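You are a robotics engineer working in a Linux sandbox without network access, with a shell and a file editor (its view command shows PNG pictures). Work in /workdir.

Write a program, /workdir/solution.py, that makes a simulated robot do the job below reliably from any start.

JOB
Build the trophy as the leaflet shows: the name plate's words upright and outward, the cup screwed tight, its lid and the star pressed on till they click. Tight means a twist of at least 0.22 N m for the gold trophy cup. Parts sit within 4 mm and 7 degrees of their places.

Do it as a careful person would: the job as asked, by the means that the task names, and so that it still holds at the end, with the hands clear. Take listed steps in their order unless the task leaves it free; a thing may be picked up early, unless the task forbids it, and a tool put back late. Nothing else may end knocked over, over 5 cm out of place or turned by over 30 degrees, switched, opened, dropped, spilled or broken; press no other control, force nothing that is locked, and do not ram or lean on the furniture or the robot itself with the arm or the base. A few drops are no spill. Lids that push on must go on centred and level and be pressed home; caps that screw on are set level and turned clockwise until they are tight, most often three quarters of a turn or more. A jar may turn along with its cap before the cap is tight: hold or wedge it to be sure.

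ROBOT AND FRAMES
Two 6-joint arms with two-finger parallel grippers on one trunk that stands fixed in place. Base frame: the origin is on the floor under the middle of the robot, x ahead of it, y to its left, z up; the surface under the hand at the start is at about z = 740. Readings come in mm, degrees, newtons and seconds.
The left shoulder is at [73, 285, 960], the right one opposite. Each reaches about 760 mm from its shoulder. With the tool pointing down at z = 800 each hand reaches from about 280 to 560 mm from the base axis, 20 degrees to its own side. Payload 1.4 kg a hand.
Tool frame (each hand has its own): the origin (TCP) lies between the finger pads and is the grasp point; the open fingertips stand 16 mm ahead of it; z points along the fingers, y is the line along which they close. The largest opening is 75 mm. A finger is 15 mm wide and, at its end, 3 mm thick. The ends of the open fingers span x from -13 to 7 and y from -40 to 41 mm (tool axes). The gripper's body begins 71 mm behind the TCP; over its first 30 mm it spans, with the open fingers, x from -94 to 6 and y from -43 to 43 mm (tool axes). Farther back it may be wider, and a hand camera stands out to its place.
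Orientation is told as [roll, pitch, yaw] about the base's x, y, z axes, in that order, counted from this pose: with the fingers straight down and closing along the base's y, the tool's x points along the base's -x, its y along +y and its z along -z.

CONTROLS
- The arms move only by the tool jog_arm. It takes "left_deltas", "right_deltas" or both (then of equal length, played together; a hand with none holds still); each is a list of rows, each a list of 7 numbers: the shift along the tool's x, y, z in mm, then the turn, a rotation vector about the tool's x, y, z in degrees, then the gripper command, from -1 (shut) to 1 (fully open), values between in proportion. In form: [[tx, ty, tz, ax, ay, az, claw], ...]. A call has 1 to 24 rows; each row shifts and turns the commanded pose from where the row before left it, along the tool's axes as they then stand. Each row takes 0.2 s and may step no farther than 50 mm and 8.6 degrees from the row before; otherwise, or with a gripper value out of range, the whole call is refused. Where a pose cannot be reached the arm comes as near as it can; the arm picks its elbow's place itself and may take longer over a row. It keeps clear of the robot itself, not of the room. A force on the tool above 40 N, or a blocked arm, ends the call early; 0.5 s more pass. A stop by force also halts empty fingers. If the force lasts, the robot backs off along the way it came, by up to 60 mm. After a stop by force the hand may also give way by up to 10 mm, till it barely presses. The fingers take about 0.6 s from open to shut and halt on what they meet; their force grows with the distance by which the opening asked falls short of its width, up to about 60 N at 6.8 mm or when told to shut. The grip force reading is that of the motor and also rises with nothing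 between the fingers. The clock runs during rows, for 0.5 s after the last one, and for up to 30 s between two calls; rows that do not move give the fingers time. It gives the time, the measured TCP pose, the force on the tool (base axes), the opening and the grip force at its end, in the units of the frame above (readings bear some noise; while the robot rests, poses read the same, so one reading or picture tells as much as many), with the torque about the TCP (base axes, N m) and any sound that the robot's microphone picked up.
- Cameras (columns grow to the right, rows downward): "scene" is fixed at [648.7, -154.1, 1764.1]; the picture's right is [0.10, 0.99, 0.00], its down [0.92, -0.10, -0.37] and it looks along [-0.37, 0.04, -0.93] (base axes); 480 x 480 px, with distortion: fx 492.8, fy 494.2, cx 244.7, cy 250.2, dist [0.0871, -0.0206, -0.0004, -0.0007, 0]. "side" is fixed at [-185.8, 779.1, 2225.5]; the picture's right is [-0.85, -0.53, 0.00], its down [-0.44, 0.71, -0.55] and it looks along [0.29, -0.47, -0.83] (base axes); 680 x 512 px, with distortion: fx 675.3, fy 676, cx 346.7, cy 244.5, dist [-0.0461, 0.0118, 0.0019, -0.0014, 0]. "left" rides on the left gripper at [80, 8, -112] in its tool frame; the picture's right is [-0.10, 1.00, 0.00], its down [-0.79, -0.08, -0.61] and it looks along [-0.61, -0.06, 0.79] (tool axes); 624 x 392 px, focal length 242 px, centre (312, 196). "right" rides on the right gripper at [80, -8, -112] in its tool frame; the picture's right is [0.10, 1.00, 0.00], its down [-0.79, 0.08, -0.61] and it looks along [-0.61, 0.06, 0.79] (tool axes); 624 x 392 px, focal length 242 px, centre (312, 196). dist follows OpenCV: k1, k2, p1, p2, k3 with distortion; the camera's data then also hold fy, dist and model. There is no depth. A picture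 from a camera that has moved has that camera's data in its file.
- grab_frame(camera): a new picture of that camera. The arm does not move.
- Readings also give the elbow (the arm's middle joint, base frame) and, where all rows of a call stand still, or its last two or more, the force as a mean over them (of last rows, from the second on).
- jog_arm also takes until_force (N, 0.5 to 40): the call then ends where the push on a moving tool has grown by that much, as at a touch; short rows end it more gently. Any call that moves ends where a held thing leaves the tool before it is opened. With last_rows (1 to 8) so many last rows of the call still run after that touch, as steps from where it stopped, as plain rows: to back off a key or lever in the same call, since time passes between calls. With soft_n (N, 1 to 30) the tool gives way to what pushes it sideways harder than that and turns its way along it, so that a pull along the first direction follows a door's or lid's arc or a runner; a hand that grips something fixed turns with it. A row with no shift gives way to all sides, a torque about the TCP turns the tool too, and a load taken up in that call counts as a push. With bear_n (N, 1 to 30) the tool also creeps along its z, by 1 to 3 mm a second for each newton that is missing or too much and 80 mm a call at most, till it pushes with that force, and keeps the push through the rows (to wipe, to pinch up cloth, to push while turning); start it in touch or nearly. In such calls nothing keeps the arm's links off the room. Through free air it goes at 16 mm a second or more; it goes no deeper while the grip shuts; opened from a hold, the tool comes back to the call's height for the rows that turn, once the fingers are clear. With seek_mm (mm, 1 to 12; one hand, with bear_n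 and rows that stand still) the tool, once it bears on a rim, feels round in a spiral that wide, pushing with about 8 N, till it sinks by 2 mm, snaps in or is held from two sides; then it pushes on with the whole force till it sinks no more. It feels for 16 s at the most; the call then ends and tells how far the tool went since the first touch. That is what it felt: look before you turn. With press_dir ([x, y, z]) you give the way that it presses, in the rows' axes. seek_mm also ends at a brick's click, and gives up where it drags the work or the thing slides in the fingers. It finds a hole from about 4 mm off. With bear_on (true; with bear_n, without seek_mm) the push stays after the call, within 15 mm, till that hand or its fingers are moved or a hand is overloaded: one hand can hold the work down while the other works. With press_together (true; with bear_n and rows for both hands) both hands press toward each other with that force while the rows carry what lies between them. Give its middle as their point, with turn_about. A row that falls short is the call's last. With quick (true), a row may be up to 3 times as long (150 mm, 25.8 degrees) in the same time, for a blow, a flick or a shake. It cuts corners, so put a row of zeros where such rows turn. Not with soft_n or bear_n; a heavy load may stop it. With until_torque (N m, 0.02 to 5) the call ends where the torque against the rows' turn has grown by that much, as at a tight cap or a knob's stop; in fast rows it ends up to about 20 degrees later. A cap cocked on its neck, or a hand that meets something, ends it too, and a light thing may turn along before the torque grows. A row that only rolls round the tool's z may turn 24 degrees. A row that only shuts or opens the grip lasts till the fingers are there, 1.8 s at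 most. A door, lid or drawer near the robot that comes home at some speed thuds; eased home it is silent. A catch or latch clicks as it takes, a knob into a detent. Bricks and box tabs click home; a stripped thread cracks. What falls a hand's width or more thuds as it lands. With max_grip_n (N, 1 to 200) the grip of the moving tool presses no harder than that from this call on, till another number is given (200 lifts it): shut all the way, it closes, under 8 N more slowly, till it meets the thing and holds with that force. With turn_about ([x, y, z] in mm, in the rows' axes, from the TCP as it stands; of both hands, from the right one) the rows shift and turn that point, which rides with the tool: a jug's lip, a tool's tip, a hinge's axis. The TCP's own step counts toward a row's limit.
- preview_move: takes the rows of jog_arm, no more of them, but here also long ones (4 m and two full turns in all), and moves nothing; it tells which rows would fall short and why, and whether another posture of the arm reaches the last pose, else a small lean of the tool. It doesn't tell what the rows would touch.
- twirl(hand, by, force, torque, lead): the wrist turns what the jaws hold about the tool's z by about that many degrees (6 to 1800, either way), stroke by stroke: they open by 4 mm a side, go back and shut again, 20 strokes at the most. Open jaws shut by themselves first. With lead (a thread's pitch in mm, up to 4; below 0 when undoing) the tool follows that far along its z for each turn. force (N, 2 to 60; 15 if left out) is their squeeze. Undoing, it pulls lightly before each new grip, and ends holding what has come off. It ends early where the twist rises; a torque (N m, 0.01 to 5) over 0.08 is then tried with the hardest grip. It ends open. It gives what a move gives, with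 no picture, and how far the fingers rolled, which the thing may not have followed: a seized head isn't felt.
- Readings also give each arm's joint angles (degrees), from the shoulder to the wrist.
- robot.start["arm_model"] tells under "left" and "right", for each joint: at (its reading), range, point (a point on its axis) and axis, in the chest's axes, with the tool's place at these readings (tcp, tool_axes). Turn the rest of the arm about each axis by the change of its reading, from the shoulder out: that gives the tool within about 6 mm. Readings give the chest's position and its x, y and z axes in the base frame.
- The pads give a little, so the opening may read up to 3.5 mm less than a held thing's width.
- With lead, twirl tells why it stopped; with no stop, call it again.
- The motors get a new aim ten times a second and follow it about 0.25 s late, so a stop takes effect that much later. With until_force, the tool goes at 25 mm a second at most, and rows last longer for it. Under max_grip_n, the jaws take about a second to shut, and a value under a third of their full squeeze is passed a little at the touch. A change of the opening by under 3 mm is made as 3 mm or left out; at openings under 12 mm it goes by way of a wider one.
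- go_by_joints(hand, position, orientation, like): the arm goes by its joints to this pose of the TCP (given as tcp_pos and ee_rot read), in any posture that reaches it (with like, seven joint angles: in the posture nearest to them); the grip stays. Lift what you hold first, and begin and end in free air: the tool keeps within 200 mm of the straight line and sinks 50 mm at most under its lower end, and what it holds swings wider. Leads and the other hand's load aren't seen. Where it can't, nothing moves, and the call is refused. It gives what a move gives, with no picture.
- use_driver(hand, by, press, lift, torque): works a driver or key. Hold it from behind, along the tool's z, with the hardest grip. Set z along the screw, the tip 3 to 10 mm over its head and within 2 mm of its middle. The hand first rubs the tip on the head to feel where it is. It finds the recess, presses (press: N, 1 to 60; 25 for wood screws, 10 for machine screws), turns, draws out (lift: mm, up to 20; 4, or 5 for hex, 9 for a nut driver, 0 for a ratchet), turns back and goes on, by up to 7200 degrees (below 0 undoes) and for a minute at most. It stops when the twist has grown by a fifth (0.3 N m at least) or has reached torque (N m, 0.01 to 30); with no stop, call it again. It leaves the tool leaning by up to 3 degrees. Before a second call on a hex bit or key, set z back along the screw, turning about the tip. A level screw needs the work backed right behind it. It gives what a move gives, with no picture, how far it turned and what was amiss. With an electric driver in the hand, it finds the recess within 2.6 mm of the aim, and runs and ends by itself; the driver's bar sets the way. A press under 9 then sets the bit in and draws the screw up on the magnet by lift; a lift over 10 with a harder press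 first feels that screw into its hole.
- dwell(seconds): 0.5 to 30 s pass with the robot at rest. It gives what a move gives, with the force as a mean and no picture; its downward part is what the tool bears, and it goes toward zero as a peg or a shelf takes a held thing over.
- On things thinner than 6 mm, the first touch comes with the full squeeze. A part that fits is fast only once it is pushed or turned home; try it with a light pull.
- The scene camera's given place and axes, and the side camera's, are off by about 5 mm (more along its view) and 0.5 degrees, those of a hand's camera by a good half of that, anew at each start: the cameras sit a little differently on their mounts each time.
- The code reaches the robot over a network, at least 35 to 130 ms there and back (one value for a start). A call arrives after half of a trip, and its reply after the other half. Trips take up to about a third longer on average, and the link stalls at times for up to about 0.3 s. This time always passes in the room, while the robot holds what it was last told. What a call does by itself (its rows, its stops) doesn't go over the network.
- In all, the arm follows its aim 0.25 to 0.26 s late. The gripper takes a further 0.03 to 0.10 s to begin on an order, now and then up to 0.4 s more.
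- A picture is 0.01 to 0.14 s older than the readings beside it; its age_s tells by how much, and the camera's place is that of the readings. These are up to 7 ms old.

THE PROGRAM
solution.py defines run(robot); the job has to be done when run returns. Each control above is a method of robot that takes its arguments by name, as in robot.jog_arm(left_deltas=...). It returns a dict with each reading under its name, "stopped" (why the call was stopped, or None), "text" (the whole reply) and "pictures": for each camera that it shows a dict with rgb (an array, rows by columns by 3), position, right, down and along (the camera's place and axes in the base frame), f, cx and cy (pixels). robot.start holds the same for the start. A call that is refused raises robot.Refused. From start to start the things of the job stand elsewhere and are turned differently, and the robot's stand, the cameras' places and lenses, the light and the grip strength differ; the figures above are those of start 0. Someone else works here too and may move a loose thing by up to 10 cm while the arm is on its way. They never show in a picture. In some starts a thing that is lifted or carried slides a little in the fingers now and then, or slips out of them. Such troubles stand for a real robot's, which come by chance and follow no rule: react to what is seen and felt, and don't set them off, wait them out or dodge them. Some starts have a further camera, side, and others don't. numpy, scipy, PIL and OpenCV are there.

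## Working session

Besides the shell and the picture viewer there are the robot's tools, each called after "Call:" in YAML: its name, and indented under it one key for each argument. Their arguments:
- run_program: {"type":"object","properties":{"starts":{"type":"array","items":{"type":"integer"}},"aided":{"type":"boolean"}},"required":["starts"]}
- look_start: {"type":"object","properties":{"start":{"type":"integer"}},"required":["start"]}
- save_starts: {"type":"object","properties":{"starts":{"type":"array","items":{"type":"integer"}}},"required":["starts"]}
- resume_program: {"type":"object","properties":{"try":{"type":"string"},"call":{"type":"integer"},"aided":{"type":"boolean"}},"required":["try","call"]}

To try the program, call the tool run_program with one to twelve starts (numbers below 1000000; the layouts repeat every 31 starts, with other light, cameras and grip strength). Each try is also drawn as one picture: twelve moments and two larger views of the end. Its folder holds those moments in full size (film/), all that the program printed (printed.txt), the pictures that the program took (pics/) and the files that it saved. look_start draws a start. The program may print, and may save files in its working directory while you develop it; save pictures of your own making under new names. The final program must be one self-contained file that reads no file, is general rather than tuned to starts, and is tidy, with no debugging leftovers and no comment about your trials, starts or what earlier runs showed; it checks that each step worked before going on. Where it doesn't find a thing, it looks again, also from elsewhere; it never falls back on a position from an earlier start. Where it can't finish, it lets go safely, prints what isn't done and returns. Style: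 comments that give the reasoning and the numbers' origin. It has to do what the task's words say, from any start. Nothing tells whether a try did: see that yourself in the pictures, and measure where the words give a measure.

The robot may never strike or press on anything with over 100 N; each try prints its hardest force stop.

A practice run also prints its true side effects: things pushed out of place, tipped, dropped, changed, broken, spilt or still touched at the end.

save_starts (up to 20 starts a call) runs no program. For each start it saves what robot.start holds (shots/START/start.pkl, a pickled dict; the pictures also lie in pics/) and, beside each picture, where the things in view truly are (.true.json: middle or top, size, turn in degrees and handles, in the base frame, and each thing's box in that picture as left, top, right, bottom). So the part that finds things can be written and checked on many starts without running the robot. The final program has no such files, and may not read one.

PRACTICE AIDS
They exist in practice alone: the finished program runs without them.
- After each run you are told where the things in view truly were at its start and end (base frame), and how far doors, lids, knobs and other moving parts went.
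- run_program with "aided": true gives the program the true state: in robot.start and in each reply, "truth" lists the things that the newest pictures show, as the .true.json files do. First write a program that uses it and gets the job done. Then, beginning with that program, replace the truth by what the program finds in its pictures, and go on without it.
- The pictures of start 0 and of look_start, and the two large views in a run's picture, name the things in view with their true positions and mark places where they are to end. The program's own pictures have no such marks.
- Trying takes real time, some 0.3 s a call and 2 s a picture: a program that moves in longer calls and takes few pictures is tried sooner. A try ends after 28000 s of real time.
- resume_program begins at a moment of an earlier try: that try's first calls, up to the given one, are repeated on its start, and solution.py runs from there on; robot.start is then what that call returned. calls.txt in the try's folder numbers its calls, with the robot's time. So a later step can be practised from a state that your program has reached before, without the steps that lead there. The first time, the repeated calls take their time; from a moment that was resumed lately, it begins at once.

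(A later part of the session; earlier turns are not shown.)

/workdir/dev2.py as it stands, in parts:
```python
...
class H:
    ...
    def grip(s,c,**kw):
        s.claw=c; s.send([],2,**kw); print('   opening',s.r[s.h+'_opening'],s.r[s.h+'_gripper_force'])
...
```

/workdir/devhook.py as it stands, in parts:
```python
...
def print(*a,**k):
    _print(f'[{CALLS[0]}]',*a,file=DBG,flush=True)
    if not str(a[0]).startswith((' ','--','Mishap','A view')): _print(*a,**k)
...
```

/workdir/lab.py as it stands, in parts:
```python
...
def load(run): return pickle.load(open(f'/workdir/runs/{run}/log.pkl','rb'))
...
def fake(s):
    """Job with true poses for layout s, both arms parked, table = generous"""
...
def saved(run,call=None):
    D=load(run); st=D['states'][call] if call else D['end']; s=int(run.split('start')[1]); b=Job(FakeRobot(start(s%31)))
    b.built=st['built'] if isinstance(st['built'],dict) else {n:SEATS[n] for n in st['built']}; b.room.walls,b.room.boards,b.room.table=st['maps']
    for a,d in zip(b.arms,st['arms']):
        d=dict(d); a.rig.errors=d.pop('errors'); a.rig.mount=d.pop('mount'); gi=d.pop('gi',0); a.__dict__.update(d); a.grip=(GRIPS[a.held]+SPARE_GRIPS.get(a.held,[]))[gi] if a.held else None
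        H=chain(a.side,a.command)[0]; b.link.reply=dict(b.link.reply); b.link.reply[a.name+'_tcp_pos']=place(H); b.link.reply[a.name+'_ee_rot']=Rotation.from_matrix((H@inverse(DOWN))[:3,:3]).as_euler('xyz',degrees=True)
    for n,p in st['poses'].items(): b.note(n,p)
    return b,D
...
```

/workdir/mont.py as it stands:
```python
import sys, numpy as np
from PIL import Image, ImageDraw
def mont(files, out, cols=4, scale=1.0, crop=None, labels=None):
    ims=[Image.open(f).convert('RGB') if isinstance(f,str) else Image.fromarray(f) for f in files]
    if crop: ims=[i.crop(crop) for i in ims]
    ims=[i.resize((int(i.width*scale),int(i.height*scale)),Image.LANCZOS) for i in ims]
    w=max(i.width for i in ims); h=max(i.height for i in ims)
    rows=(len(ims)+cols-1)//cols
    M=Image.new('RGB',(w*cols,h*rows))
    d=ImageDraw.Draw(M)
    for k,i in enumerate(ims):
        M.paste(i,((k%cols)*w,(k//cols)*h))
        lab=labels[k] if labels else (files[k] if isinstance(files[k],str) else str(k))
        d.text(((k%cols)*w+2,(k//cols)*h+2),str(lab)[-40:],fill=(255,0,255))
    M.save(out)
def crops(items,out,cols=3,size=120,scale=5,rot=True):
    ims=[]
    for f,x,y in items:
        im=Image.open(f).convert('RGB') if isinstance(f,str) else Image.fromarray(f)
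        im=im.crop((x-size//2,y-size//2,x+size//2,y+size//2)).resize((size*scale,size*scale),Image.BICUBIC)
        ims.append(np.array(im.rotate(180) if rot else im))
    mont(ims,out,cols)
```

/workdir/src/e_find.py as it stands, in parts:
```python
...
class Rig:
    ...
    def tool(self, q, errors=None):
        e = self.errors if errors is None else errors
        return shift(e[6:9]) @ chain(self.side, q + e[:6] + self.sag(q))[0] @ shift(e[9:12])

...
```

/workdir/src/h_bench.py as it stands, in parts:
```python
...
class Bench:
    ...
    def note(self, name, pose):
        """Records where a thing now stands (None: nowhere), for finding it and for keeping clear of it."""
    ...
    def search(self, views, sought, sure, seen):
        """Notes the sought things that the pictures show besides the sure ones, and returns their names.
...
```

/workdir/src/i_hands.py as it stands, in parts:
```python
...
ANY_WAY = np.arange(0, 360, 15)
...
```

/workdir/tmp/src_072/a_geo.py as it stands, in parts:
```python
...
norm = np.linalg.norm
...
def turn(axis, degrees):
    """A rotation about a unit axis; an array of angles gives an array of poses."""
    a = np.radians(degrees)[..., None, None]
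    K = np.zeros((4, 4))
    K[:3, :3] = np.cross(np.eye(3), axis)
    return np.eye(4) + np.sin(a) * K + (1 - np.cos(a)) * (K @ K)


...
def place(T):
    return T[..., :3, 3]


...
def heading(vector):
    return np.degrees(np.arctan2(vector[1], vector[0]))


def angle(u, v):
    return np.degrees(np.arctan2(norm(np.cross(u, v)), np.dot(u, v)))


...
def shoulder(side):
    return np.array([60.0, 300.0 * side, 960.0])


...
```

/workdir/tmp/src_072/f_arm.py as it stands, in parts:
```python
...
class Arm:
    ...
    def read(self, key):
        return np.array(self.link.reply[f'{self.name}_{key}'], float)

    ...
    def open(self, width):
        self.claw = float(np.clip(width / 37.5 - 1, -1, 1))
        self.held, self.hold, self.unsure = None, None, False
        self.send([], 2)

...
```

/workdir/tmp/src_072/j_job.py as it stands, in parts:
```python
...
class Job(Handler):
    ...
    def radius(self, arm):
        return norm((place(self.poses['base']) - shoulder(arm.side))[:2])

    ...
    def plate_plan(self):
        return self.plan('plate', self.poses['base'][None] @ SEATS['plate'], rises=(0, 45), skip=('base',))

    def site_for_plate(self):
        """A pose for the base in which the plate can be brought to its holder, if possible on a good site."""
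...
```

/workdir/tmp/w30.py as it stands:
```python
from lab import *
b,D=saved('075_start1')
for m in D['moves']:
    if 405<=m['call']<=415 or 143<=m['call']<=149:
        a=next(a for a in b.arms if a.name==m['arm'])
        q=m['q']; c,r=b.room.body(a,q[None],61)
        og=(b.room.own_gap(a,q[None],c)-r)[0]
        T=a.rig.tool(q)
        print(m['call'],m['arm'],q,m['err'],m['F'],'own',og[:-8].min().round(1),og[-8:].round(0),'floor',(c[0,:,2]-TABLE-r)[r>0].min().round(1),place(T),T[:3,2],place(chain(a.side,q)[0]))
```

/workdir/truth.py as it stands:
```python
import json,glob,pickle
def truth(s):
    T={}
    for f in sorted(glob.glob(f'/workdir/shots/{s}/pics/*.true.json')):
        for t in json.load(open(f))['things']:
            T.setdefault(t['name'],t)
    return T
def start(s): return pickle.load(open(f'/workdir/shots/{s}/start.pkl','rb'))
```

```bash
cd /workdir && echo $PYTHONPATH; PYTHONPATH=$PYTHONPATH:. python tmp/w30.py; cat runs/075_start1/printed.txt | cut -c1-300 | head
```

```text
144 left [ 61.65  19.44 133.15 -12.21  75.86 -23.28] [ 0.29  1.23 -0.77] [ 0.5  0.2 -0.8] own 1.8 [-14.  48. 113. 178. 148. 136. 146. 117.] floor 83.7 [231.8  -62.02 813.15] [ 0.11 -0.66 -0.74] [226.89 -59.38 808.8 ]
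145 left [ 61.65  19.41 133.12 -12.12  75.21 -24.95] [0.11 0.14 0.11] [ 0.7 -1.7 -1.2] own 1.8 [-14.  48. 113. 178. 148. 136. 147. 117.] floor 84.1 [231.33 -62.64 813.57] [ 0.1  -0.66 -0.74] [226.39 -60.01 809.24]
146 left [ 62.06  20.6  131.49 -11.12  76.01 -23.26] [ 0.14  2.71 -2.53] [-0.4  1.8  0.3] own 2.1 [-14.  48. 112. 177. 149. 140. 152. 117.] floor 83.4 [231.72 -67.04 811.4 ] [ 0.1  -0.65 -0.75] [226.85 -64.37 807.16]
148 left [ 62.21  20.57 132.17 -12.15  76.4  -23.04] [7.14 1.9  3.84] [-0.6 -0.3 -0.7] own 1.1 [-14.  48. 112. 177. 149. 138. 150. 115.] floor 81.7 [231.2  -66.23 810.26] [ 0.11 -0.65 -0.75] [226.35 -63.57 805.96]
406 right [ 16.54   1.14 150.91  21.7   48.25 -72.54] [ 0.06  0.1  -0.  ] [-1.   0.  -1.5] own 24.2 [-16.  50. 116. 182. 136.  98.  83.  98.] floor 78.4 [ 241.93 -165.61  811.29] [-0.11  0.66 -0.75] [ 233.49 -165.62  809.54]
407 right [ 16.54   1.05 150.97  21.65  48.25 -72.08] [-0.19 -0.    0.15] [ 1.2 -0.1 -0.2] own 23.9 [-16.  50. 116. 182. 136.  98.  83.  98.] floor 78.5 [ 241.62 -165.61  811.45] [-0.11  0.66 -0.75] [ 233.18 -165.63  809.71]
408 right [ 16.47   1.08 150.95  21.67  48.21 -72.94] [ 0.54 -0.1  -0.05] [-0.1  1.5 -0.7] own 24.5 [-16.  50. 116. 182. 136.  98.  83.  98.] floor 78.3 [ 242.33 -165.71  811.39] [-0.11  0.66 -0.75] [ 233.89 -165.72  809.64]
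409 right [ 16.47   1.08 150.97  21.63  48.21 -72.17] [-0.1  -0.01 -0.05] [0.  0.4 0. ] own 24.0 [-16.  50. 116. 182. 136.  98.  83.  98.] floor 78.4 [ 241.74 -165.74  811.38] [-0.11  0.66 -0.75] [ 233.3  -165.76  809.63]
410 right [ 17.81   1.35 150.95  20.59  48.49 -70.51] [-0.81 -2.26 -0.76] [ 0.  -1.   0.5] own 23.6 [-16.  50. 116. 182. 136.  98.  83.  98.] floor 77.9 [ 240.97 -161.46  810.52] [-0.11  0.65 -0.75] [ 232.52 -161.45  808.78]
411 right [ 17.05   4.63 150.05  19.54  48.15 -71.56] [-4.16 -2.24 -0.63] [-2.   0.7  0.3] own 28.5 [-16.  50. 116. 182. 135.  99.  86. 103.] floor 70.2 [ 245.13 -162.29  803.16] [-0.12  0.65 -0.75] [ 236.58 -162.31  801.35]
412 right [ 19.2   -0.5  157.82   7.67  50.5  -64.87] [-0.41 -1.61  2.59] [ 0.6 -1.4 -0.1] own 15.6 [-15.  50. 116. 182. 132.  86.  60.  70.] floor 65.7 [ 240.59 -160.59  797.92] [-0.02  0.66 -0.75] [ 232.19 -160.59  796.35]
414 right [ 20.23   1.27 159.61   2.98  51.69 -65.48] [ 0.49 -0.18  1.97] [-0.2  0.  -0.6] own 11.9 [-15.  51. 117. 183. 130.  82.  54.  64.] floor 58.0 [ 239.81 -160.44  788.38] [-0.01  0.65 -0.76] [ 231.32 -160.45  786.77]
[502.0, 53.0, 763.0] 0 [489.0, 32.0, 747.0]
ALL DONE
```

```bash
cd /workdir && for f in x7.py x12.py x13.py x14.py x15.py x16.py; do echo "=== $f"; cat $f | cut -c1-240; done; cat ed.py; cat summ.py | cut -c1-200
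```

```text
=== x7.py
def experiment(b):
    done={'kit found':bool(RESUME),'cup screwed tight':'cup' in b.built and b.built['cup'][2,3]<161}
    try:
        if RESUME and RECOVER: b.recover(None,RECOVER>1)
        for what,*step in b.steps():
            if done.get(what) or step[0] in b.built: continue
            b.attempt(*step); mark(what)
            if what=='kit found': compare(b.poses)
            if what==STOP: return
        print('ALL DONE')
    finally:
        if not STOP: b.stand_clear(); tr(b,'base','plate','cup','lid','star')
=== x12.py
def astray(b):
    spots,spare=b.free_spots('base',66); r=np.min([norm((spots-shoulder(a.side))[:,:2],axis=1) for a in b.arms],0)
    prices=((r-405)/6)**2+(np.maximum(60-spare,0)/20)**2+norm(spots-place(b.poses['base']),axis=1)/100
    b.move('base',all_ways(spots),np.repeat(prices,24)); tr(b,'base','cup','column'); print('astray',b.radius(b.near_arm()),TT['base']['centre'],TT['base']['tilt'])
def experiment(b):
    for what,*step in b.steps()[1:]:
        if step[0] in b.built: continue
        if step[0] in ('top','cup','lid','star'):
            try: astray(b)
            except Trouble as t: print('astray failed',t); b.recover(None,False)
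        b.attempt(*step); mark(what)
    print('ALL DONE'); b.stand_clear()
=== x13.py
def experiment(b):
    arm=next(a for a in b.arms if a.held); rim=60; entry=at(place(b.poses['base']),turn(Z,heading((arm.pose@arm.hold)[:3,0])))
    for k,off in enumerate([(0,0,0),(0,0,0),(3,0,0),(-3,0,0),(0,3,0),(0,-3,0),(0,0,1.5),(0,0,-1.5),(3,0,1),(-3,0,1),(3,0,-1),(-3,0,-1),(0,0,0)]):
        b.lead(arm, at([*entry[:2, 3], TABLE + rim + 10], entry), pace=8)
        entry = at(carry(b.locate(arm, 'base'), rim * Z), entry)
        y=arm.pose[:3,1]; o=off[0]*np.cross(y,Z)+off[1]*y+off[2]*Z
        ok=b.slip_into_dish(arm,shift(o)@entry,(-1)**k); tr(b,'column','dish'); print('try',off,ok,TT['column']['centre'],TT['column'].get('tilt'),TT['base']['centre'])
    b.release(arm,SEATS['column']); tr(b,'column'); print('end',TT['column']['centre'])
=== x14.py
def experiment(b):
    arm=next(a for a in b.arms if a.held); v=arm.look(); print('held',TT.get(arm.held),TT['base'],arm.opening)
    b.observe(arm); print('hold',rotvec(arm.hold@inverse(arm.first_hold)),arm.unsure)
=== x15.py
def experiment(b):
    a=b.arms[0]
    for arm in b.arms: arm.resync()
    a.open(75); b.withdraw(a,shift(120*Z)@a.pose)
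    try: b.survey()
    except Trouble as t: print('  survey',t)
    print('  poses',{n:(place(T),round(heading(T[:3,0]))) for n,T in b.poses.items()}); tr(b,*TN.values())
    b.note('plate',None); b.lost_at=np.array([450,140,800.])
    mark('surveyed')
    b.take_stock()
    print('  poses',{n:(place(T),round(heading(T[:3,0]))) for n,T in b.poses.items()})
    mark('stock')
=== x16.py
def experiment(b):
    b.survey(); mark('kit found')
    rng=np.random.default_rng(int(abs(b.link.robot.start['left_tcp_pos'][0])*10))
    P=b.poses['plate']
    plan=b.plan('plate',(shift(30*Z)@P)[None],rises=(0,30))
    b.fetch('plate',plan); a=plan.arm
    off=np.array([rng.uniform(-10,40),rng.uniform(-14,14),rng.choice([0,0,15,40,70])])
    a.line(shift(P[:3,:3]@off)@about(place(a.pose),turn(Z,rng.uniform(-30,30)))@a.pose)
    b.lost_at=place(a.pose); a.open(75); a.send([],3)
    for arm in b.arms: b.retreat(arm)
    mark('dropped')
    for arm in sorted(b.arms,key=lambda arm:norm(b.lost_at-shoulder(arm.side))):
        b.park(arm.other); list(b.tour(arm,b.lost_at,OVERVIEWS[0]))
    print('  off',off); tr(b,'plate','stand'); mark('toured')
    _print(off,TT['plate'],TT['stand'])
class Ed:
    def __init__(s,f): s.f='/workdir/src/'+f if '/' not in f else f; s.s=open(s.f).read()
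    def save(s): open(s.f,'w').write(s.s)
    def sub(s,a,b):
        assert s.s.count(a)==1,(a,s.s.count(a)); s.s=s.s.replace(a,b); s.save()
    def span(s,a,b,new):
        i=s.s.index(a); j=s.s.index(b,i) if b else len(s.s); s.s=s.s[:i]+new+s.s[j:]; s.save()
import sys,glob,re
for d in sorted(sum((glob.glob(f'/workdir/runs/{p}_start*') for p in sys.argv[1:]),[]),key=lambda d:(d.split('_start')[0],int(d.split('start')[1]))):
    L=open(d+'/dbg.txt').read().split('\n'); out=[]; taps=low=0
    for l in L:
        m=re.match(r'\[(\d+)\] (.*)',l)
        if not m: continue
        c,t=m.groups(); w=t.split()
        if not w: continue
        if w[0]=='tap': taps+=1
        elif w[0]=='lower' and not re.match(r'\s*lower \[-?0\. +-?0\.\]',t): low+=1
        elif w[0]=='move': out.append(f'mv-{w[1]}{w[2][0]}')
        elif w[0]=='before': taps+=1
        elif w[0]=='Mishap:': out.append(f'\n   !{c} {t[8:90]}')
        elif t.startswith('A view'): out.append('noview')
        elif w[0]=='--' and w[1] not in('over','base','hover','fetched','righted','mishap'):
            out.append(f"{w[1] if w[1]!='cup' or w[2]!='screwed' else 'screw'}@{c}"+(f'/{taps}t' if taps else '')+(f'/{low}w' if low else '')); taps=low=0
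        elif 'ALL DONE' in t or 'Error' in t or 'Giving' in t: out.append(t[:150])
    print(d.split('/')[-1],' '.join(out))
```

```bash
cd /workdir && cat src/e_find.py src/c_parts.py
```

```text
# ---------------------------------------------------------------------------------------------
# Finding things on the table, and measuring the arms' errors by them.
# ---------------------------------------------------------------------------------------------

# 'rack' is the stand with the name plate in it.
KIT = ('base', 'rack', 'drum', 'dish', 'column', 'top', 'stem', 'cup', 'lid', 'star')
ROUND = KIT[2:-1]
STANDING = (10, 10, 10, 0.02, 0.02, 0.02)       # spreads for View.fit: a round part on the table
TURNED = (10, 10, 10, 0.02, 0.02, 10)           # the same for a thing whose heading shows
SYMMETRY = {'base': 4, 'rack': 2, 'stand': 2, 'plate': 2, 'star': 5}      # headings with nearly the same outline


def merit(view, model, fit):
    """0 to 1: how well edges and colours together bear a fit out."""
    return np.sqrt(fit.support * view.likeness(model.moved(fit.pose)))


def sightings(view, name, model, fallen=False):
    """(merit, pose) of the thing tried on every patch of its colour; if it may have fallen, also toppled."""
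    # The first piece is a thing's body; a half-built trophy is best told by its blue column.
    body = Model(model.pieces[0], *(pair for pair in model.pieces[1:] if pair[0].colour == BLUE))
    rests = [(1, resting(name))] + [(0.9, rest) for rest in toppled(name) if fallen]
    # A patch may run into a neighbour's, the robot's shelf or a deep shadow, so patches are also cut at their necks.
    blobs = [blob for neck in (0, 6, 12, 20) for blob in view.blobs([body.pieces[-1][0].colour], neck)]
    blobs = [(middle, area, axis) for k, (middle, area, axis) in enumerate(blobs)
             if not any(norm(middle - other) < 0.1 * area ** 0.5 and size < 1.3 * area for other, size, _ in blobs[:k])]
    tries = [(odds * score, T) for blob in blobs for odds, rest in rests
             for score, T in match(view, name, model, body, rest, *blob)]
    found = []
    for score, T in sorted(tries, key=lambda pair: -pair[0]):
        if all(norm(carry(T, model.middle) - carry(other, model.middle)) > 25 for _, other in found):
            found.append((score, T))
    return found


def match(view, name, model, body, rest, middle, area, long_axis):
    """Yields merit and pose of the thing resting on one patch of colour, unless it is quite unlike it."""
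    body = body.moved(rest)
    patch = Model(body.pieces[-1])
    spot = view.on_level(middle, TABLE + patch.middle[2]) - patch.middle * Z
    folds = SYMMETRY.get(name, 1 if abs(rest[2, 2]) > 0.99 else 2)
    yaws = np.arange(0, 360 / SYMMETRY.get(name, 1), 12) if folds > 1 else [0]
    if SYMMETRY.get(name) == 2:
        yaws = [heading(np.subtract(*view.on_level([middle + long_axis, middle], TABLE)))]
    guesses = [shift(spot) @ turn(Z, yaw) for yaw in yaws]
    outline = cv2.convexHull(view.pixels(carry(guesses[0], patch.points)).astype(np.float32))
    if norm(spot - place(view.pose)) > 1600 or not 0.3 < area / max(cv2.contourArea(outline), 1) < 1.8:
        return
    guess = max(guesses, key=lambda T: view.likeness(body.moved(T)))
    if view.likeness(body.moved(guess)) < 0.35:
        return
    if folds == 1:
        fit = view.fit(model, guess @ rest, STANDING, 7)
    else:
        rough = view.fit(body, guess, TURNED, 7).pose
        fits = [view.fit(model, rough @ turn(Z, 360 * k / folds) @ rest, TURNED) for k in range(folds)]
        fit = max(fits, key=lambda fit: merit(view, model, fit))
    yield merit(view, model, fit), on_table(view, model, fit.pose, rest)


def on_table(view, model, T, rest):
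    """Slides a fitted pose along the line of sight till the thing rests on the table."""
    way = carry(T, model.middle) - place(view.pose)
    return shift(way * (TABLE + rest[2, 3] - T[2, 3]) / way[2]) @ T


def fit_together(views, model, T, others):
    """A thing's pose by several pictures together, free to rise and to tilt. T may lie inside the others."""
    for reach, cover in ((12, None), (6, others), (3, others)):
        middle = carry(T, model.middle)
        H, g = np.eye(6) / 20 ** 2, np.zeros(6)
        for view in views:
            fit = view.fit(model, T, [10] * 6, reach, cover)
            if (score := merit(view, model, fit)) > 0.5:
                # To a fit's own doubt add the arm's, 1.5 mm and a degree, and the blur's 4 percent of the distance.
                ray = np.r_[middle - place(view.pose), 0, 0, 0]
                doubt = inverse(fit.information + 1e-4 * np.eye(6)) + np.diag([2.25] * 3 + [1] * 3)
                W = 2 * score ** 4 * inverse(doubt + 0.04 ** 2 * np.outer(ray, ray))
                H, g = H + W, g + W @ np.r_[carry(fit.pose, model.middle) - middle, rotvec(fit.pose @ inverse(T))]
        step = np.linalg.solve(H, g)
        T = shift(step[:3]) @ about(middle, twist(step[3:])) @ T
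    return T


def akin(T, U):
    """1 for equal poses; falls off over the 5 mm and 10 degrees by which single sightings differ."""
    return np.exp(-norm(place(T) - place(U)) / 5 - norm(rotvec(T @ inverse(U))) / 10)


def identify(seen, taken=()):
    """The pose of each thing, by vote over its sightings (name: list). No two share a spot, nor one of those taken."""
    names, spots, votes = list(seen), list(taken), []
    for name in names:
        for score, T in seen[name]:
            middle = carry(T, MODELS[name].middle)[:2]
            k = next((k for k, spot in enumerate(spots) if norm(spot - middle) < 25), len(spots))
            if score > 0.5 and k >= len(taken):
                spots += [middle] * (k == len(spots))
                votes.append((name, k, score ** 4, T))
    tally = np.zeros((len(names), len(spots)))
    for name, k, weight, _ in votes:
        tally[names.index(name), k] += weight
    poses = {}
    for row, k in zip(*linear_sum_assignment(-tally)):
        own = [(weight, T) for name, spot, weight, T in votes if (name, spot) == (names[row], k)]
        if tally[row, k] > 0.4:
            poses[names[row]] = max((T for _, T in own), key=lambda T: sum(weight * akin(T, U) for weight, U in own))
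    return poses


class Rig:
    """Where an arm's tool and camera truly are, given the joint angles that it reads.

    The errors are six joint offsets, a shift of the shoulder, a shift of the tool and a turn of
    the camera. Their spreads follow the job sheet: 2 to 6 degrees, mostly in the wrist.
    """

    SPREAD = np.r_[1.5, 1.5, 1.5, 5, 3, 3, [15] * 3, [0.5] * 3, [0.3] * 3]
    SAG = np.array([0, 0.4, 0.3, 0.9, 2.4, 0]) / 300    # degrees per mm of the hand's lever, measured

    def __init__(self, side):
        self.side, self.mount, self.errors = side, MOUNTS[side], np.zeros(len(self.SPREAD))

    def sag(self, q):
        tool, places, axes = chain(self.side, q)
        weight_at = place(tool @ shift(-44, 0, -90))
        return self.SAG * (np.cross(axes, weight_at[..., None, :] - places) @ -Z)

    def tool(self, q, errors=None):
        e = self.errors if errors is None else errors
        return shift(e[6:9]) @ chain(self.side, q + e[:6] + self.sag(q))[0] @ shift(e[9:12])

    def joints(self, T):
        e = self.errors
        q = solve_joints(self.side, shift(-e[6:9]) @ T @ shift(-e[9:12])) - e[:6]
        return q - self.sag(q - self.sag(q))

    def camera(self, q, errors=None):
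        e = self.errors if errors is None else errors
        return self.tool(q, e) @ twist(e[12:]) @ self.mount

    def measure_mount(self, views):
        """The open fingers show where the camera sits (about 3 mm and 0.3 degrees off its drawing)."""
        views = [view.posed(MOUNTS[self.side]) for view in views]
        for view in views:
            view.cover = PALM
        poses = np.array([view.fit(fingers(75), np.eye(4), [3] * 3 + [0.3] * 3, 14).pose for view in views])
        self.mount = inverse(shift(np.median(place(poses), 0)) @ twist(np.median(rotvec(poses), 0))) @ MOUNTS[self.side]


def adjust(rigs, marks, spread, pictures, tolerance):
    """One robust step of bundle adjustment on the rigs' errors and the marks' places.

    marks: (present places, expected places); spread: of the expected ones, per axis.
    pictures: (rig, joint angles, [(mark's index, its place in the camera frame, covariance)]).
    Each picture is also allowed its own 1 mm and 0.15 degrees, for sag and play in the joints.
    """
    places, expected = marks
    n = len(Rig.SPREAD)
    state = np.concatenate([rig.errors for rig in rigs] + [(places - expected).ravel()])
    H = np.diag(1 / np.concatenate([Rig.SPREAD] * len(rigs) + [spread] * len(places)) ** 2.0)
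    g = -H @ state
    for rig, q, seen in pictures:
        if not seen:
            continue
        index, points, covariances = (np.array(column) for column in zip(*seen))
        C, first = rig.camera(q), n * rigs.index(rig)
        world = carry(C, points)
        misfit = world - places[index]
        J = np.zeros((len(seen), 3, len(state)))
        for k, nudge in enumerate(np.eye(n) * 0.01):
            J[:, :, first + k] = (carry(rig.camera(q, rig.errors + nudge), points) - world) / 0.01
        play = np.vstack([np.c_[np.eye(3), np.radians(0.15) * np.cross(np.eye(3), p - place(C))] for p in world])
        S = play @ play.T
        for k, covariance in enumerate(C[:3, :3] @ covariances @ C[:3, :3].T):
            rows = slice(3 * k, 3 * k + 3)
            J[k, :, n * len(rigs) + 3 * index[k]:][:, :3] = -np.eye(3)
            distance = misfit[k] @ np.linalg.solve(covariance + tolerance ** 2 * np.eye(3), misfit[k])
            S[rows, rows] += covariance * (1 + distance) ** 2
        J = J.reshape(-1, len(state))
        weighted = np.linalg.solve(S, J).T
        H, g = H + weighted @ J, g - weighted @ misfit.ravel()
    step = np.linalg.solve(H, g)
    for k, rig in enumerate(rigs):
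        rig.errors = rig.errors + step[n * k:n * k + n]
    places += step[n * len(rigs):].reshape(-1, 3)


def small_blobs(view):
    """Middles (pixels) of the patches that have the size of a part, from the stem to the base."""
    found = []
    for middle, area, _ in view.blobs([GREY, GOLD, RED, BLUE]):
        distance = norm(view.on_level(middle, TABLE) - place(view.pose))
        if 300 < area * (distance / view.f) ** 2 < 20000 and distance < 1600:
            found.append(middle)
    return np.reshape(found, (-1, 2))


def align_roughly(rig, views, marks):
    """Brings a hand's pictures into line with the marks that the fixed camera has found."""
    pairs = [(view, small_blobs(view)) for view in views]
    pairs = [(view, view.posed(np.eye(4)).rays(blobs)) for view, blobs in pairs if len(blobs)]
    wrists = np.mgrid[-10:10.1:2, -8:8.1:2, -8:8.1:2].reshape(3, -1).T
    score = np.zeros(len(wrists))
    for view, rays in pairs:
        C = inverse(rig.camera(view.reading + np.c_[0 * wrists, wrists]))
        ways = marks @ C[:, :3, :3].transpose(0, 2, 1) + place(C)[:, None]
        cosines = (ways / norm(ways, axis=2, keepdims=True) @ rays.T).max(1)
        score += np.exp((cosines - 1) / np.radians(2.5) ** 2).sum(1)
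    rig.errors[3:6] += wrists[score.argmax()]
    places = marks.copy()
    for tolerance in (20, 20, 15, 10, 7, 5, 5):
        pictures = []
        for view, rays in pairs:
            ways = carry(inverse(rig.camera(view.reading)), places)
            nearest = (ways / norm(ways, axis=1, keepdims=True) @ rays.T).argmax(0)
            pictures.append((rig, view.reading, [(k, ray * norm(ways[k]), 16 * np.eye(3) + 1e5 * np.outer(ray, ray))
                                                 for k, ray in zip(nearest, rays)]))
        adjust([rig], (places, marks), [6, 6, 10], pictures, tolerance)


def calibrate(surveys, poses):
    """Refines the rigs and the things' poses by the edges in all pictures; surveys: {rig: views}."""
    names = list(poses)
    expected = np.array([carry(poses[name], MODELS[name].middle) for name in names])
    places = expected.copy()
    for reach in (8, 3):
        pictures, turns = [], {name: [0.0] for name in names}
        for rig, views in surveys.items():
            for view in views:
                view, seen = view.posed(rig.camera(view.reading)), []
                for k, name in enumerate(names):
                    model, R = MODELS[name], view.pose[:3, :3]
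                    others = sum((MODELS[other].moved(poses[other]) for other in names if other != name and
                                  norm(place(poses[other]) - places[k]) < 150), Model())
                    fit = view.fit(model, poses[name], TURNED if name in SYMMETRY else STANDING, reach, others)
                    if merit(view, model, fit) > 0.55:
                        point = carry(inverse(view.pose) @ fit.pose, model.middle)
                        # Blur may make a small thing look a few percent larger or smaller: nearer or farther.
                        covariance = R.T @ np.linalg.inv(fit.information[:3, :3] + 1e-4 * np.eye(3)) @ R
                        seen.append((k, point, covariance + 0.04 ** 2 * np.outer(point, point) + 0.1 * np.eye(3)))
                        turns[name].append(rotvec(fit.pose @ inverse(poses[name]))[2])
                pictures.append((rig, view.reading, seen))
        for tolerance in (6, 3, 2, 2):
            adjust(list(surveys), (places, expected), [50, 50, 0.3], pictures, tolerance)
        for k, name in enumerate(names):
            T = turn(Z, np.median(turns[name])) @ poses[name]
            poses[name] = shift((places[k] - carry(T, MODELS[name].middle)) * [1, 1, 0]) @ T


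# ---------------------------------------------------------------------------------------------
# The kit and the gripper, as measured in close-up pictures. A part's origin is the middle of
# its underside, with z up as it stands in the finished trophy.
# ---------------------------------------------------------------------------------------------

BORE = 3.15                                     # radius of the holes that go over the 6 mm rod
ROD_TIP = 169.0                                 # above the table
THREAD = 4.5                                    # the cup's way down its thread: turns, and mm
PLATE_IN_STAND = shift(-25, 0, 4)
STAR_MIDDLE = 30.0                              # above the peg's end


def through(height):
    return [(BORE, 0), (BORE, height)]


def star_outline(tip, notch):
    return [carry(turn(Z, 36 * k), [0, notch if k % 2 else tip, 0])[:2] for k in range(10)]


MODELS = {
    'base': Model(box(GREY, (-44.7, 44.7), (-44.7, 44.7), (1.5, 30)),
                  Lathe(GREY, [(3, 30), (3, ROD_TIP)], flank=0.5),
                  box(GOLD, (-35.5, 35.5), (-50, -45), (3, 5), 0.4),
                  box(GOLD, (-35.5, -28), (-50, -45), (5, 23), 0.4),
                  box(GOLD, (28, 35.5), (-50, -45), (5, 23), 0.4)),
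    'plate': Model(box(GREY, (-31, 31), (-1, 1), (0, 38))),
    'stand': Model(box(GOLD, (-75, 75), (-20, 20), (0, 14)), box(GREY, (49, 55), (-3, 3), (14, 14.2))),
    'drum': Model(Lathe(GREY, [(27.85, 0), (27.85, 18)], through(18), [(27.85, 18), (BORE, 18)])),
    'dish': Model(Lathe(GOLD, [(26, 0), (26.8, 2), (26.8, 6), (24.6, 12)], through(2.3) + [(21.8, 2.31), (21.8, 12)],
                        [(24.6, 12), (21.8, 12), (21.8, 2.31), (BORE, 2.3)], 0.3)),
    'column': Model(Lathe(BLUE, [(19.55, 0), (19.55, 70)], [(16.8, 0), (16.8, 70)], [(19.55, 70), (16.8, 70)])),
    'top': Model(Lathe(GREY, [(16.5, 0), (16.5, 6), (23.85, 6.01), (23.85, 13.5), (18, 16)], through(16),
                       [(23.85, 13.5), (BORE, 16)], 0.5)),
    'stem': Model(Lathe(GOLD, [(16, 0), (16, 3.7), (9, 9), (9, 24), (12, 28)], through(28),
                        [(16, 3.7), (12, 28), (BORE, 28)], 0.5)),
    'cup': Model(Lathe(GOLD, [(14.2, 0), (14.2, 2.5), (7, 8), (7, 14), (19.7, 22), (24, 30), (26.5, 42), (27.6, 58)],
                       [(19.5, 32.5), (24.1, 58)], [(14.2, 2.5), (27.6, 58), (24.1, 58), (19.5, 32.5)], 0.3)),
    'lid': Model(Lathe(GOLD, [(23, 0), (23, 6), (28, 6.01), (28, 8.8), (7.9, 18.5), (7.9, 30)], [(3.2, 20), (3.2, 30)],
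                       [(28, 8.8), (7.9, 18.5), (7.9, 30), (3.2, 30)], 0.5)),
    'star': Model((Prism(RED, star_outline(19, 9.3), -3, 3), shift(0, 0, STAR_MIDDLE) @ turn(X, 90)),
                  Lathe(GOLD, [(2.5, 0), (2.5, 8), (7, 8.01), (7, 11), (3.4, 11.01), (3.4, 21)], (),
                        [(7, 8.01), (7, 11)], 0.7)),
}
MODELS['rack'] = MODELS['stand'] + MODELS['plate'].moved(PLATE_IN_STAND)
# Lying down, the star rests on its collar and its top point, which tips it by 5.5 degrees.
STAR_LYING = shift(0, STAR_MIDDLE, 7.9) @ turn(X, 95.5)


# The tilts at which a part that has fallen can come to rest, by its outline. Drum and column are alike at both ends.
TILTS = {'drum': [90], 'dish': [180], 'column': [90], 'top': [180], 'stem': [99, 180], 'cup': [72, 180], 'lid': [134]}


def resting(name):
    """A part's pose as it is laid out on the table; the plate's, once it is out of its stand."""
    return {'star': STAR_LYING, 'plate': shift(0, -19, 1) @ turn(X, -90)}.get(name, np.eye(4))


def toppled(name):
    """A part's other poses on the table, with its middle over the origin."""
    model = MODELS[name]
    return [shift(-carry(T, model.middle)[0], 0, -carry(T, model.points)[:, 2].min()) @ T
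            for T in turn(Y, np.array(TILTS.get(name, ())))]


FINGER = [(-55.7, -51.9, 10.6, 21.4), (-13.6, -25.9, 8.4, 6.5), (3.9, -14.5, 7.8, 3.9), (15.6, -3.4, 7.7, 1.6)]
PALM = Model(box(GREY, (-94, 13), (-62, 62), (-100, -55), 0))
MOUNTS = {1: shift(80, 7.85, -111.1) @ twist([-28.43, -31.37, 91.75]),      # hand cameras in the tool frame
          -1: shift(80, -7.85, -112.2) @ twist([-30.56, -27.71, 81.08])}


def fingers(opening, grown=0.0):
    finger, pad = Finger(FINGER, grown), shift(0, opening / 2 - grown / 2, 0)
    return Model((finger, pad), (finger, np.diag([1.0, -1, 1, 1]) @ pad))
```

```bash
cd /workdir && cat > tmp/sites.py <<'E'
from lab import *
import sys
for s in map(int,sys.argv[1:]):
    b,T=fake(s); t=time.time()
    plan=b.plate_plan(); easy = plan and plan.cost < 5 + plan.grip.price and norm(place(plan.target) - shoulder(plan.arm.side)) < 560
    out=f"{s} base {place(b.poses['base'])[:2]} r {[round(b.radius(a)) for a in b.arms]} "
    if easy: out+=f'easy {plan.cost:.1f} {plan.arm.name}'
    else:
        site=b.site_for_plate()
        if site is None: out+='NONE'
        else:
            mv=b.plan('base',site@turn(Z,ANY_WAY),30*(ANY_WAY>0)); b.note('base',site); p=b.plate_plan()
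            out+=f"site {place(site)[:2]} h{heading(site[:3,0]):.0f} r {[round(b.radius(a)) for a in b.arms]} move {mv.cost:.1f} {mv.arm.name} lean {angle(mv.tool[:3,2],-Z):.0f} plate {p.cost:.1f} {p.arm.name} w{p.grip.width}"
    print(out,f'{time.time()-t:.0f}s',flush=True)
E
(python tmp/sites.py $(seq 0 15) > tmp/sites_a0.txt 2>&1 &) ; python tmp/sites.py $(seq 16 30) > tmp/sites_b0.txt 2>&1; sleep 5; cat tmp/sites_a0.txt tmp/sites_b0.txt
```

```text
0 base [ 336. -165.] r [541, 307] site [ 300. -160.] h-150 r [519, 278] move 0.2 right lean 0 plate 3.4 left w62 0s
1 base [ 224. -150.] r [479, 222] site [ 240. -140.] h180 r [475, 241] move 1.1 right lean 5 plate 3.5 left w62 0s
2 base [352. -35.] r [444, 394] site [280. -60.] h-165 r [422, 326] move 0.3 right lean 5 plate 3.3 left w62 0s
3 base [511.  77.] r [503, 588] NONE 0s
4 base [ 280. -112.] r [467, 289] site [ 260. -120.] h180 r [465, 269] move 0.8 right lean 0 plate 4.0 left w62 0s
5 base [628.  55.] r [619, 670] site [540.   0.] h-120 r [566, 566] move 2.8 left lean 40 plate 4.3 left w62 0s
6 base [ 512. -230.] r [697, 457] site [340. 180.] h-30 r [305, 556] move 2.5 right lean 25 plate 3.1 right w62 0s
7 base [500. -76.] r [579, 494] NONE 0s
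8 base [ 316. -122.] r [494, 312] site [ 300. -100.] h-30 r [466, 312] move 0.1 right lean 0 plate 3.6 right w62 0s
9 base [412.  34.] r [441, 485] site [420.  60.] h-45 r [433, 509] move 2.0 left lean 10 plate 4.1 right w62 0s
10 base [545. -64.] r [606, 539] site [520. -40.] h-120 r [572, 528] move 1.1 right lean 20 plate 3.1 left w62 0s
11 base [351. -21.] r [433, 403] site [ 300. -140.] h-150 r [501, 288] move 0.2 right lean 5 plate 3.4 left w62 0s
12 base [529. -82.] r [605, 517] site [340.  80.] h-135 r [356, 472] move 30.7 right lean 20 plate 3.7 left w62 0s
13 base [587.  61.] r [579, 639] NONE 0s
14 base [ 456. -114.] r [573, 438] site [ 380. -120.] h-150 r [528, 367] move 0.2 right lean 10 plate 4.1 left w62 0s
15 base [ 409. -252.] r [653, 352] site [ 340. -140.] h-150 r [522, 322] move 0.1 right lean 0 plate 3.2 left w62 0s
16 base [575.  62.] r [567, 629] site [220. 160.] h15 r [213, 487] move 10.4 left lean 25 plate 4.0 right w62 0s
17 base [477. 128.] r [451, 598] site [ 340. -180.] h-150 r [556, 305] move 1.4 left lean 25 plate 3.5 left w62 0s
18 base [387.   2.] r [442, 445] site [300.  60.] h-150 r [339, 433] move 0.4 right lean 10 plate 5.3 left w62 0s
19 base [495. -37.] r [550, 508] site [480. -60.] h-105 r [553, 484] move 1.0 right lean 15 plate 3.6 left w62 0s
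20 base [541. -21.] r [578, 556] site [ 300. -120.] h-150 r [484, 300] move 1.2 right lean 25 plate 3.3 left w62 0s
21 base [410. -79.] r [516, 414] easy 4.4 left 0s
22 base [458.  76.] r [457, 548] site [440.  60.] h-135 r [449, 523] move 1.6 left lean 10 plate 18.3 right w2 0s
23 base [436.  -9.] r [487, 475] site [ 300. -220.] h-150 r [573, 253] move 2.8 right lean 15 plate 3.2 left w62 0s
24 base [494. -16.] r [537, 519] easy 3.2 left 0s
25 base [405.  18.] r [446, 469] site [360. 100.] h-135 r [361, 500] move 2.9 left lean 5 plate 3.4 left w62 0s
26 base [504.  24.] r [523, 550] site [460.  40.] h-120 r [477, 525] move 30.6 left lean 20 plate 3.3 left w62 0s
27 base [ 433. -155.] r [588, 400] site [340. -60.] h-150 r [456, 369] move 2.2 right lean 5 plate 4.2 left w62 0s
28 base [315. -37.] r [423, 366] site [260. -60.] h-165 r [412, 312] move 0.4 right lean 0 plate 3.4 left w62 0s
29 base [ 476. -185.] r [639, 432] NONE 0s
30 base [ 498. -108.] r [599, 478] NONE 0s
```

```bash
cd /workdir && cat > tmp/kits.py <<'E'
import glob,re,pickle,os
M={}
for d in sorted(glob.glob('/workdir/runs/0[4-7]*_start*')):
    if not os.path.exists(d+'/dbg.txt') or not os.path.exists(d+'/log.pkl'): continue
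    m=re.search(r'-- kit found call (\d+)',open(d+'/dbg.txt').read())
    if m: M[int(d.split('start')[1])%31]=(d.split('/')[-1],int(m.group(1)))
print(M); print(sorted(set(range(31))-set(M)))
pickle.dump(M,open('/workdir/tmp/kits.pkl','wb'))
E
python tmp/kits.py; cat > tmp/sites.py <<'E'
from lab import *
import sys
M=pickle.load(open('tmp/kits.pkl','rb'))
for s in map(int,sys.argv[1:]):
    if s not in M: continue
    b,D=saved(*M[s]); del D; t=time.time()
    plan=b.plate_plan(); easy = plan and plan.cost < 5 + plan.grip.price and norm(place(plan.target) - shoulder(plan.arm.side)) < 560
    out=f"{s} base {place(b.poses['base'])[:2].round()} r {[round(b.radius(a)) for a in b.arms]} "
    if easy: out+=f'easy {plan.cost:.1f} {plan.arm.name}'
    else:
        site=b.site_for_plate()
        if site is None: out+='NONE'
        else:
            mv=b.plan('base',site@turn(Z,ANY_WAY),30*(ANY_WAY>0)); b.note('base',site); p=b.plate_plan()
            out+=f"site {place(site)[:2]} h{heading(site[:3,0]):.0f} r {[round(b.radius(a)) for a in b.arms]} move {mv.cost:.1f} {mv.arm.name} lean {angle(mv.tool[:3,2],-Z):.0f} plate {p.cost:.1f} {p.arm.name} w{p.grip.width}"
    print(out,f'{time.time()-t:.0f}s',flush=True)
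E
python tmp/sites.py $(seq 0 30) > tmp/sites_0.txt 2>&1; cat tmp/sites_0.txt
```

```text
{1: ('075_start1', 55), 2: ('075_start2', 55), 3: ('074_start3', 55), 4: ('075_start4', 55), 5: ('075_start5', 55), 6: ('075_start6', 55), 10: ('075_start10', 55), 11: ('074_start11', 55), 12: ('075_start12', 55), 13: ('075_start13', 55), 14: ('075_start14', 55), 15: ('071_start387', 55), 16: ('070_start16', 55), 7: ('071_start224', 55), 8: ('075_start8', 55), 9: ('075_start9', 55), 17: ('070_start17', 55), 18: ('070_start18', 55), 19: ('070_start19', 55), 20: ('070_start20', 55), 21: ('070_start21', 55), 22: ('071_start53', 55), 23: ('071_start85', 55), 24: ('071_start117', 55), 25: ('071_start149', 55), 26: ('071_start336', 55), 0: ('075_start0', 55), 28: ('061_start28', 55), 29: ('071_start370', 55), 30: ('061_start30', 55), 27: ('071_start182', 55)}
[]
0 base [ 332. -168.] r [541, 302] site [ 300. -160.] h-150 r [519, 278] move 0.2 right lean 0 plate 3.4 left w62 0s
1 base [ 230. -148.] r [479, 228] site [ 240. -120.] h180 r [457, 255] move 1.0 right lean 5 plate 3.6 left w62 0s
2 base [353. -35.] r [445, 395] easy 14.2 left 0s
3 base [435. 127.] r [413, 568] site [420.  60.] h-45 r [433, 509] move 1.1 left lean 10 plate 4.9 right w62 0s
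4 base [ 275. -118.] r [470, 282] site [ 240. -140.] h180 r [475, 241] move 0.8 right lean 0 plate 3.9 left w62 0s
5 base [627.  53.] r [618, 667] site [ 340. -160.] h-150 r [539, 313] move 2.9 left lean 40 plate 4.3 left w62 0s
6 base [ 511. -227.] r [694, 457] site [300. 180.] h-30 r [268, 537] move 2.3 right lean 25 plate 3.1 right w62 0s
7 base [500. -74.] r [578, 494] site [ 240. -120.] h180 r [457, 255] move 0.8 right lean 15 plate 6.3 left w62 0s
8 base [ 306. -118.] r [485, 306] site [ 300. -160.] h-150 r [519, 278] move 1.6 right lean 5 plate 4.5 left w62 0s
9 base [417.  31.] r [447, 487] site [420.  60.] h-45 r [433, 509] move 1.9 left lean 10 plate 5.0 right w62 0s
10 base [549. -60.] r [607, 544] site [ 400. -160.] h-150 r [572, 368] move 1.2 right lean 25 plate 3.2 left w62 0s
11 base [362. -26.] r [444, 408] site [ 300. -140.] h-150 r [501, 288] move 0.2 right lean 5 plate 3.5 left w62 0s
12 base [529. -81.] r [605, 518] site [ 260. -120.] h180 r [465, 269] move 3.7 right lean 20 plate 4.3 left w62 0s
13 base [585.  67.] r [574, 640] site [ 340. -120.] h-150 r [505, 333] move 3.2 left lean 30 plate 3.1 left w62 0s
14 base [ 441. -118.] r [566, 422] site [260. 200.] h0 r [224, 539] move 4.8 right lean 20 plate 4.3 right w62 0s
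15 base [ 409. -249.] r [651, 353] site [ 360. -160.] h-150 r [549, 331] move 0.1 right lean 0 plate 3.2 left w62 0s
16 base [574.  64.] r [566, 630] site [280. 180.] h-15 r [251, 528] move 31.5 left lean 30 plate 3.4 right w62 0s
17 base [472. 127.] r [447, 593] site [ 340. -180.] h-150 r [556, 305] move 1.4 left lean 25 plate 3.5 left w62 0s
18 base [386.   3.] r [441, 445] site [ 300. -140.] h-150 r [501, 288] move 0.4 right lean 5 plate 4.7 left w62 0s
19 base [501. -40.] r [557, 512] site [300. 160.] h-150 r [278, 519] move 3.7 left lean 25 plate 4.3 left w62 0s
20 base [535. -22.] r [574, 550] site [ 300. -120.] h-165 r [484, 300] move 1.0 right lean 25 plate 3.6 left w62 0s
21 base [411. -79.] r [517, 415] easy 4.4 left 0s
22 base [456.  78.] r [454, 547] site [440.  80.] h-135 r [439, 537] move 1.3 left lean 10 plate 18.2 right w2 0s
23 base [435.  -2.] r [482, 479] site [300.  60.] h-150 r [339, 433] move 2.7 left lean 10 plate 3.3 left w62 0s
24 base [500. -14.] r [541, 525] easy 3.2 left 0s
25 base [402.  21.] r [442, 469] site [340. 100.] h-150 r [344, 488] move 2.1 left lean 5 plate 3.8 left w62 0s
26 base [497.  21.] r [519, 542] site [340.  80.] h-135 r [356, 472] move 5.1 right lean 30 plate 3.3 left w62 0s
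27 base [ 429. -152.] r [584, 398] site [ 360. -140.] h-150 r [533, 340] move 1.9 right lean 0 plate 4.1 left w62 0s
28 base [318. -40.] r [427, 366] site [280.  80.] h-165 r [311, 439] move 0.3 right lean 5 plate 4.1 left w62 0s
29 base [ 475. -193.] r [644, 428] site [ 340. -180.] h-150 r [556, 305] move 0.2 right lean 10 plate 3.6 left w62 0s
30 base [ 500. -108.] r [600, 480] site [420. -40.] h-150 r [495, 444] move 1.1 right lean 15 plate 16.2 left w2 0s
```

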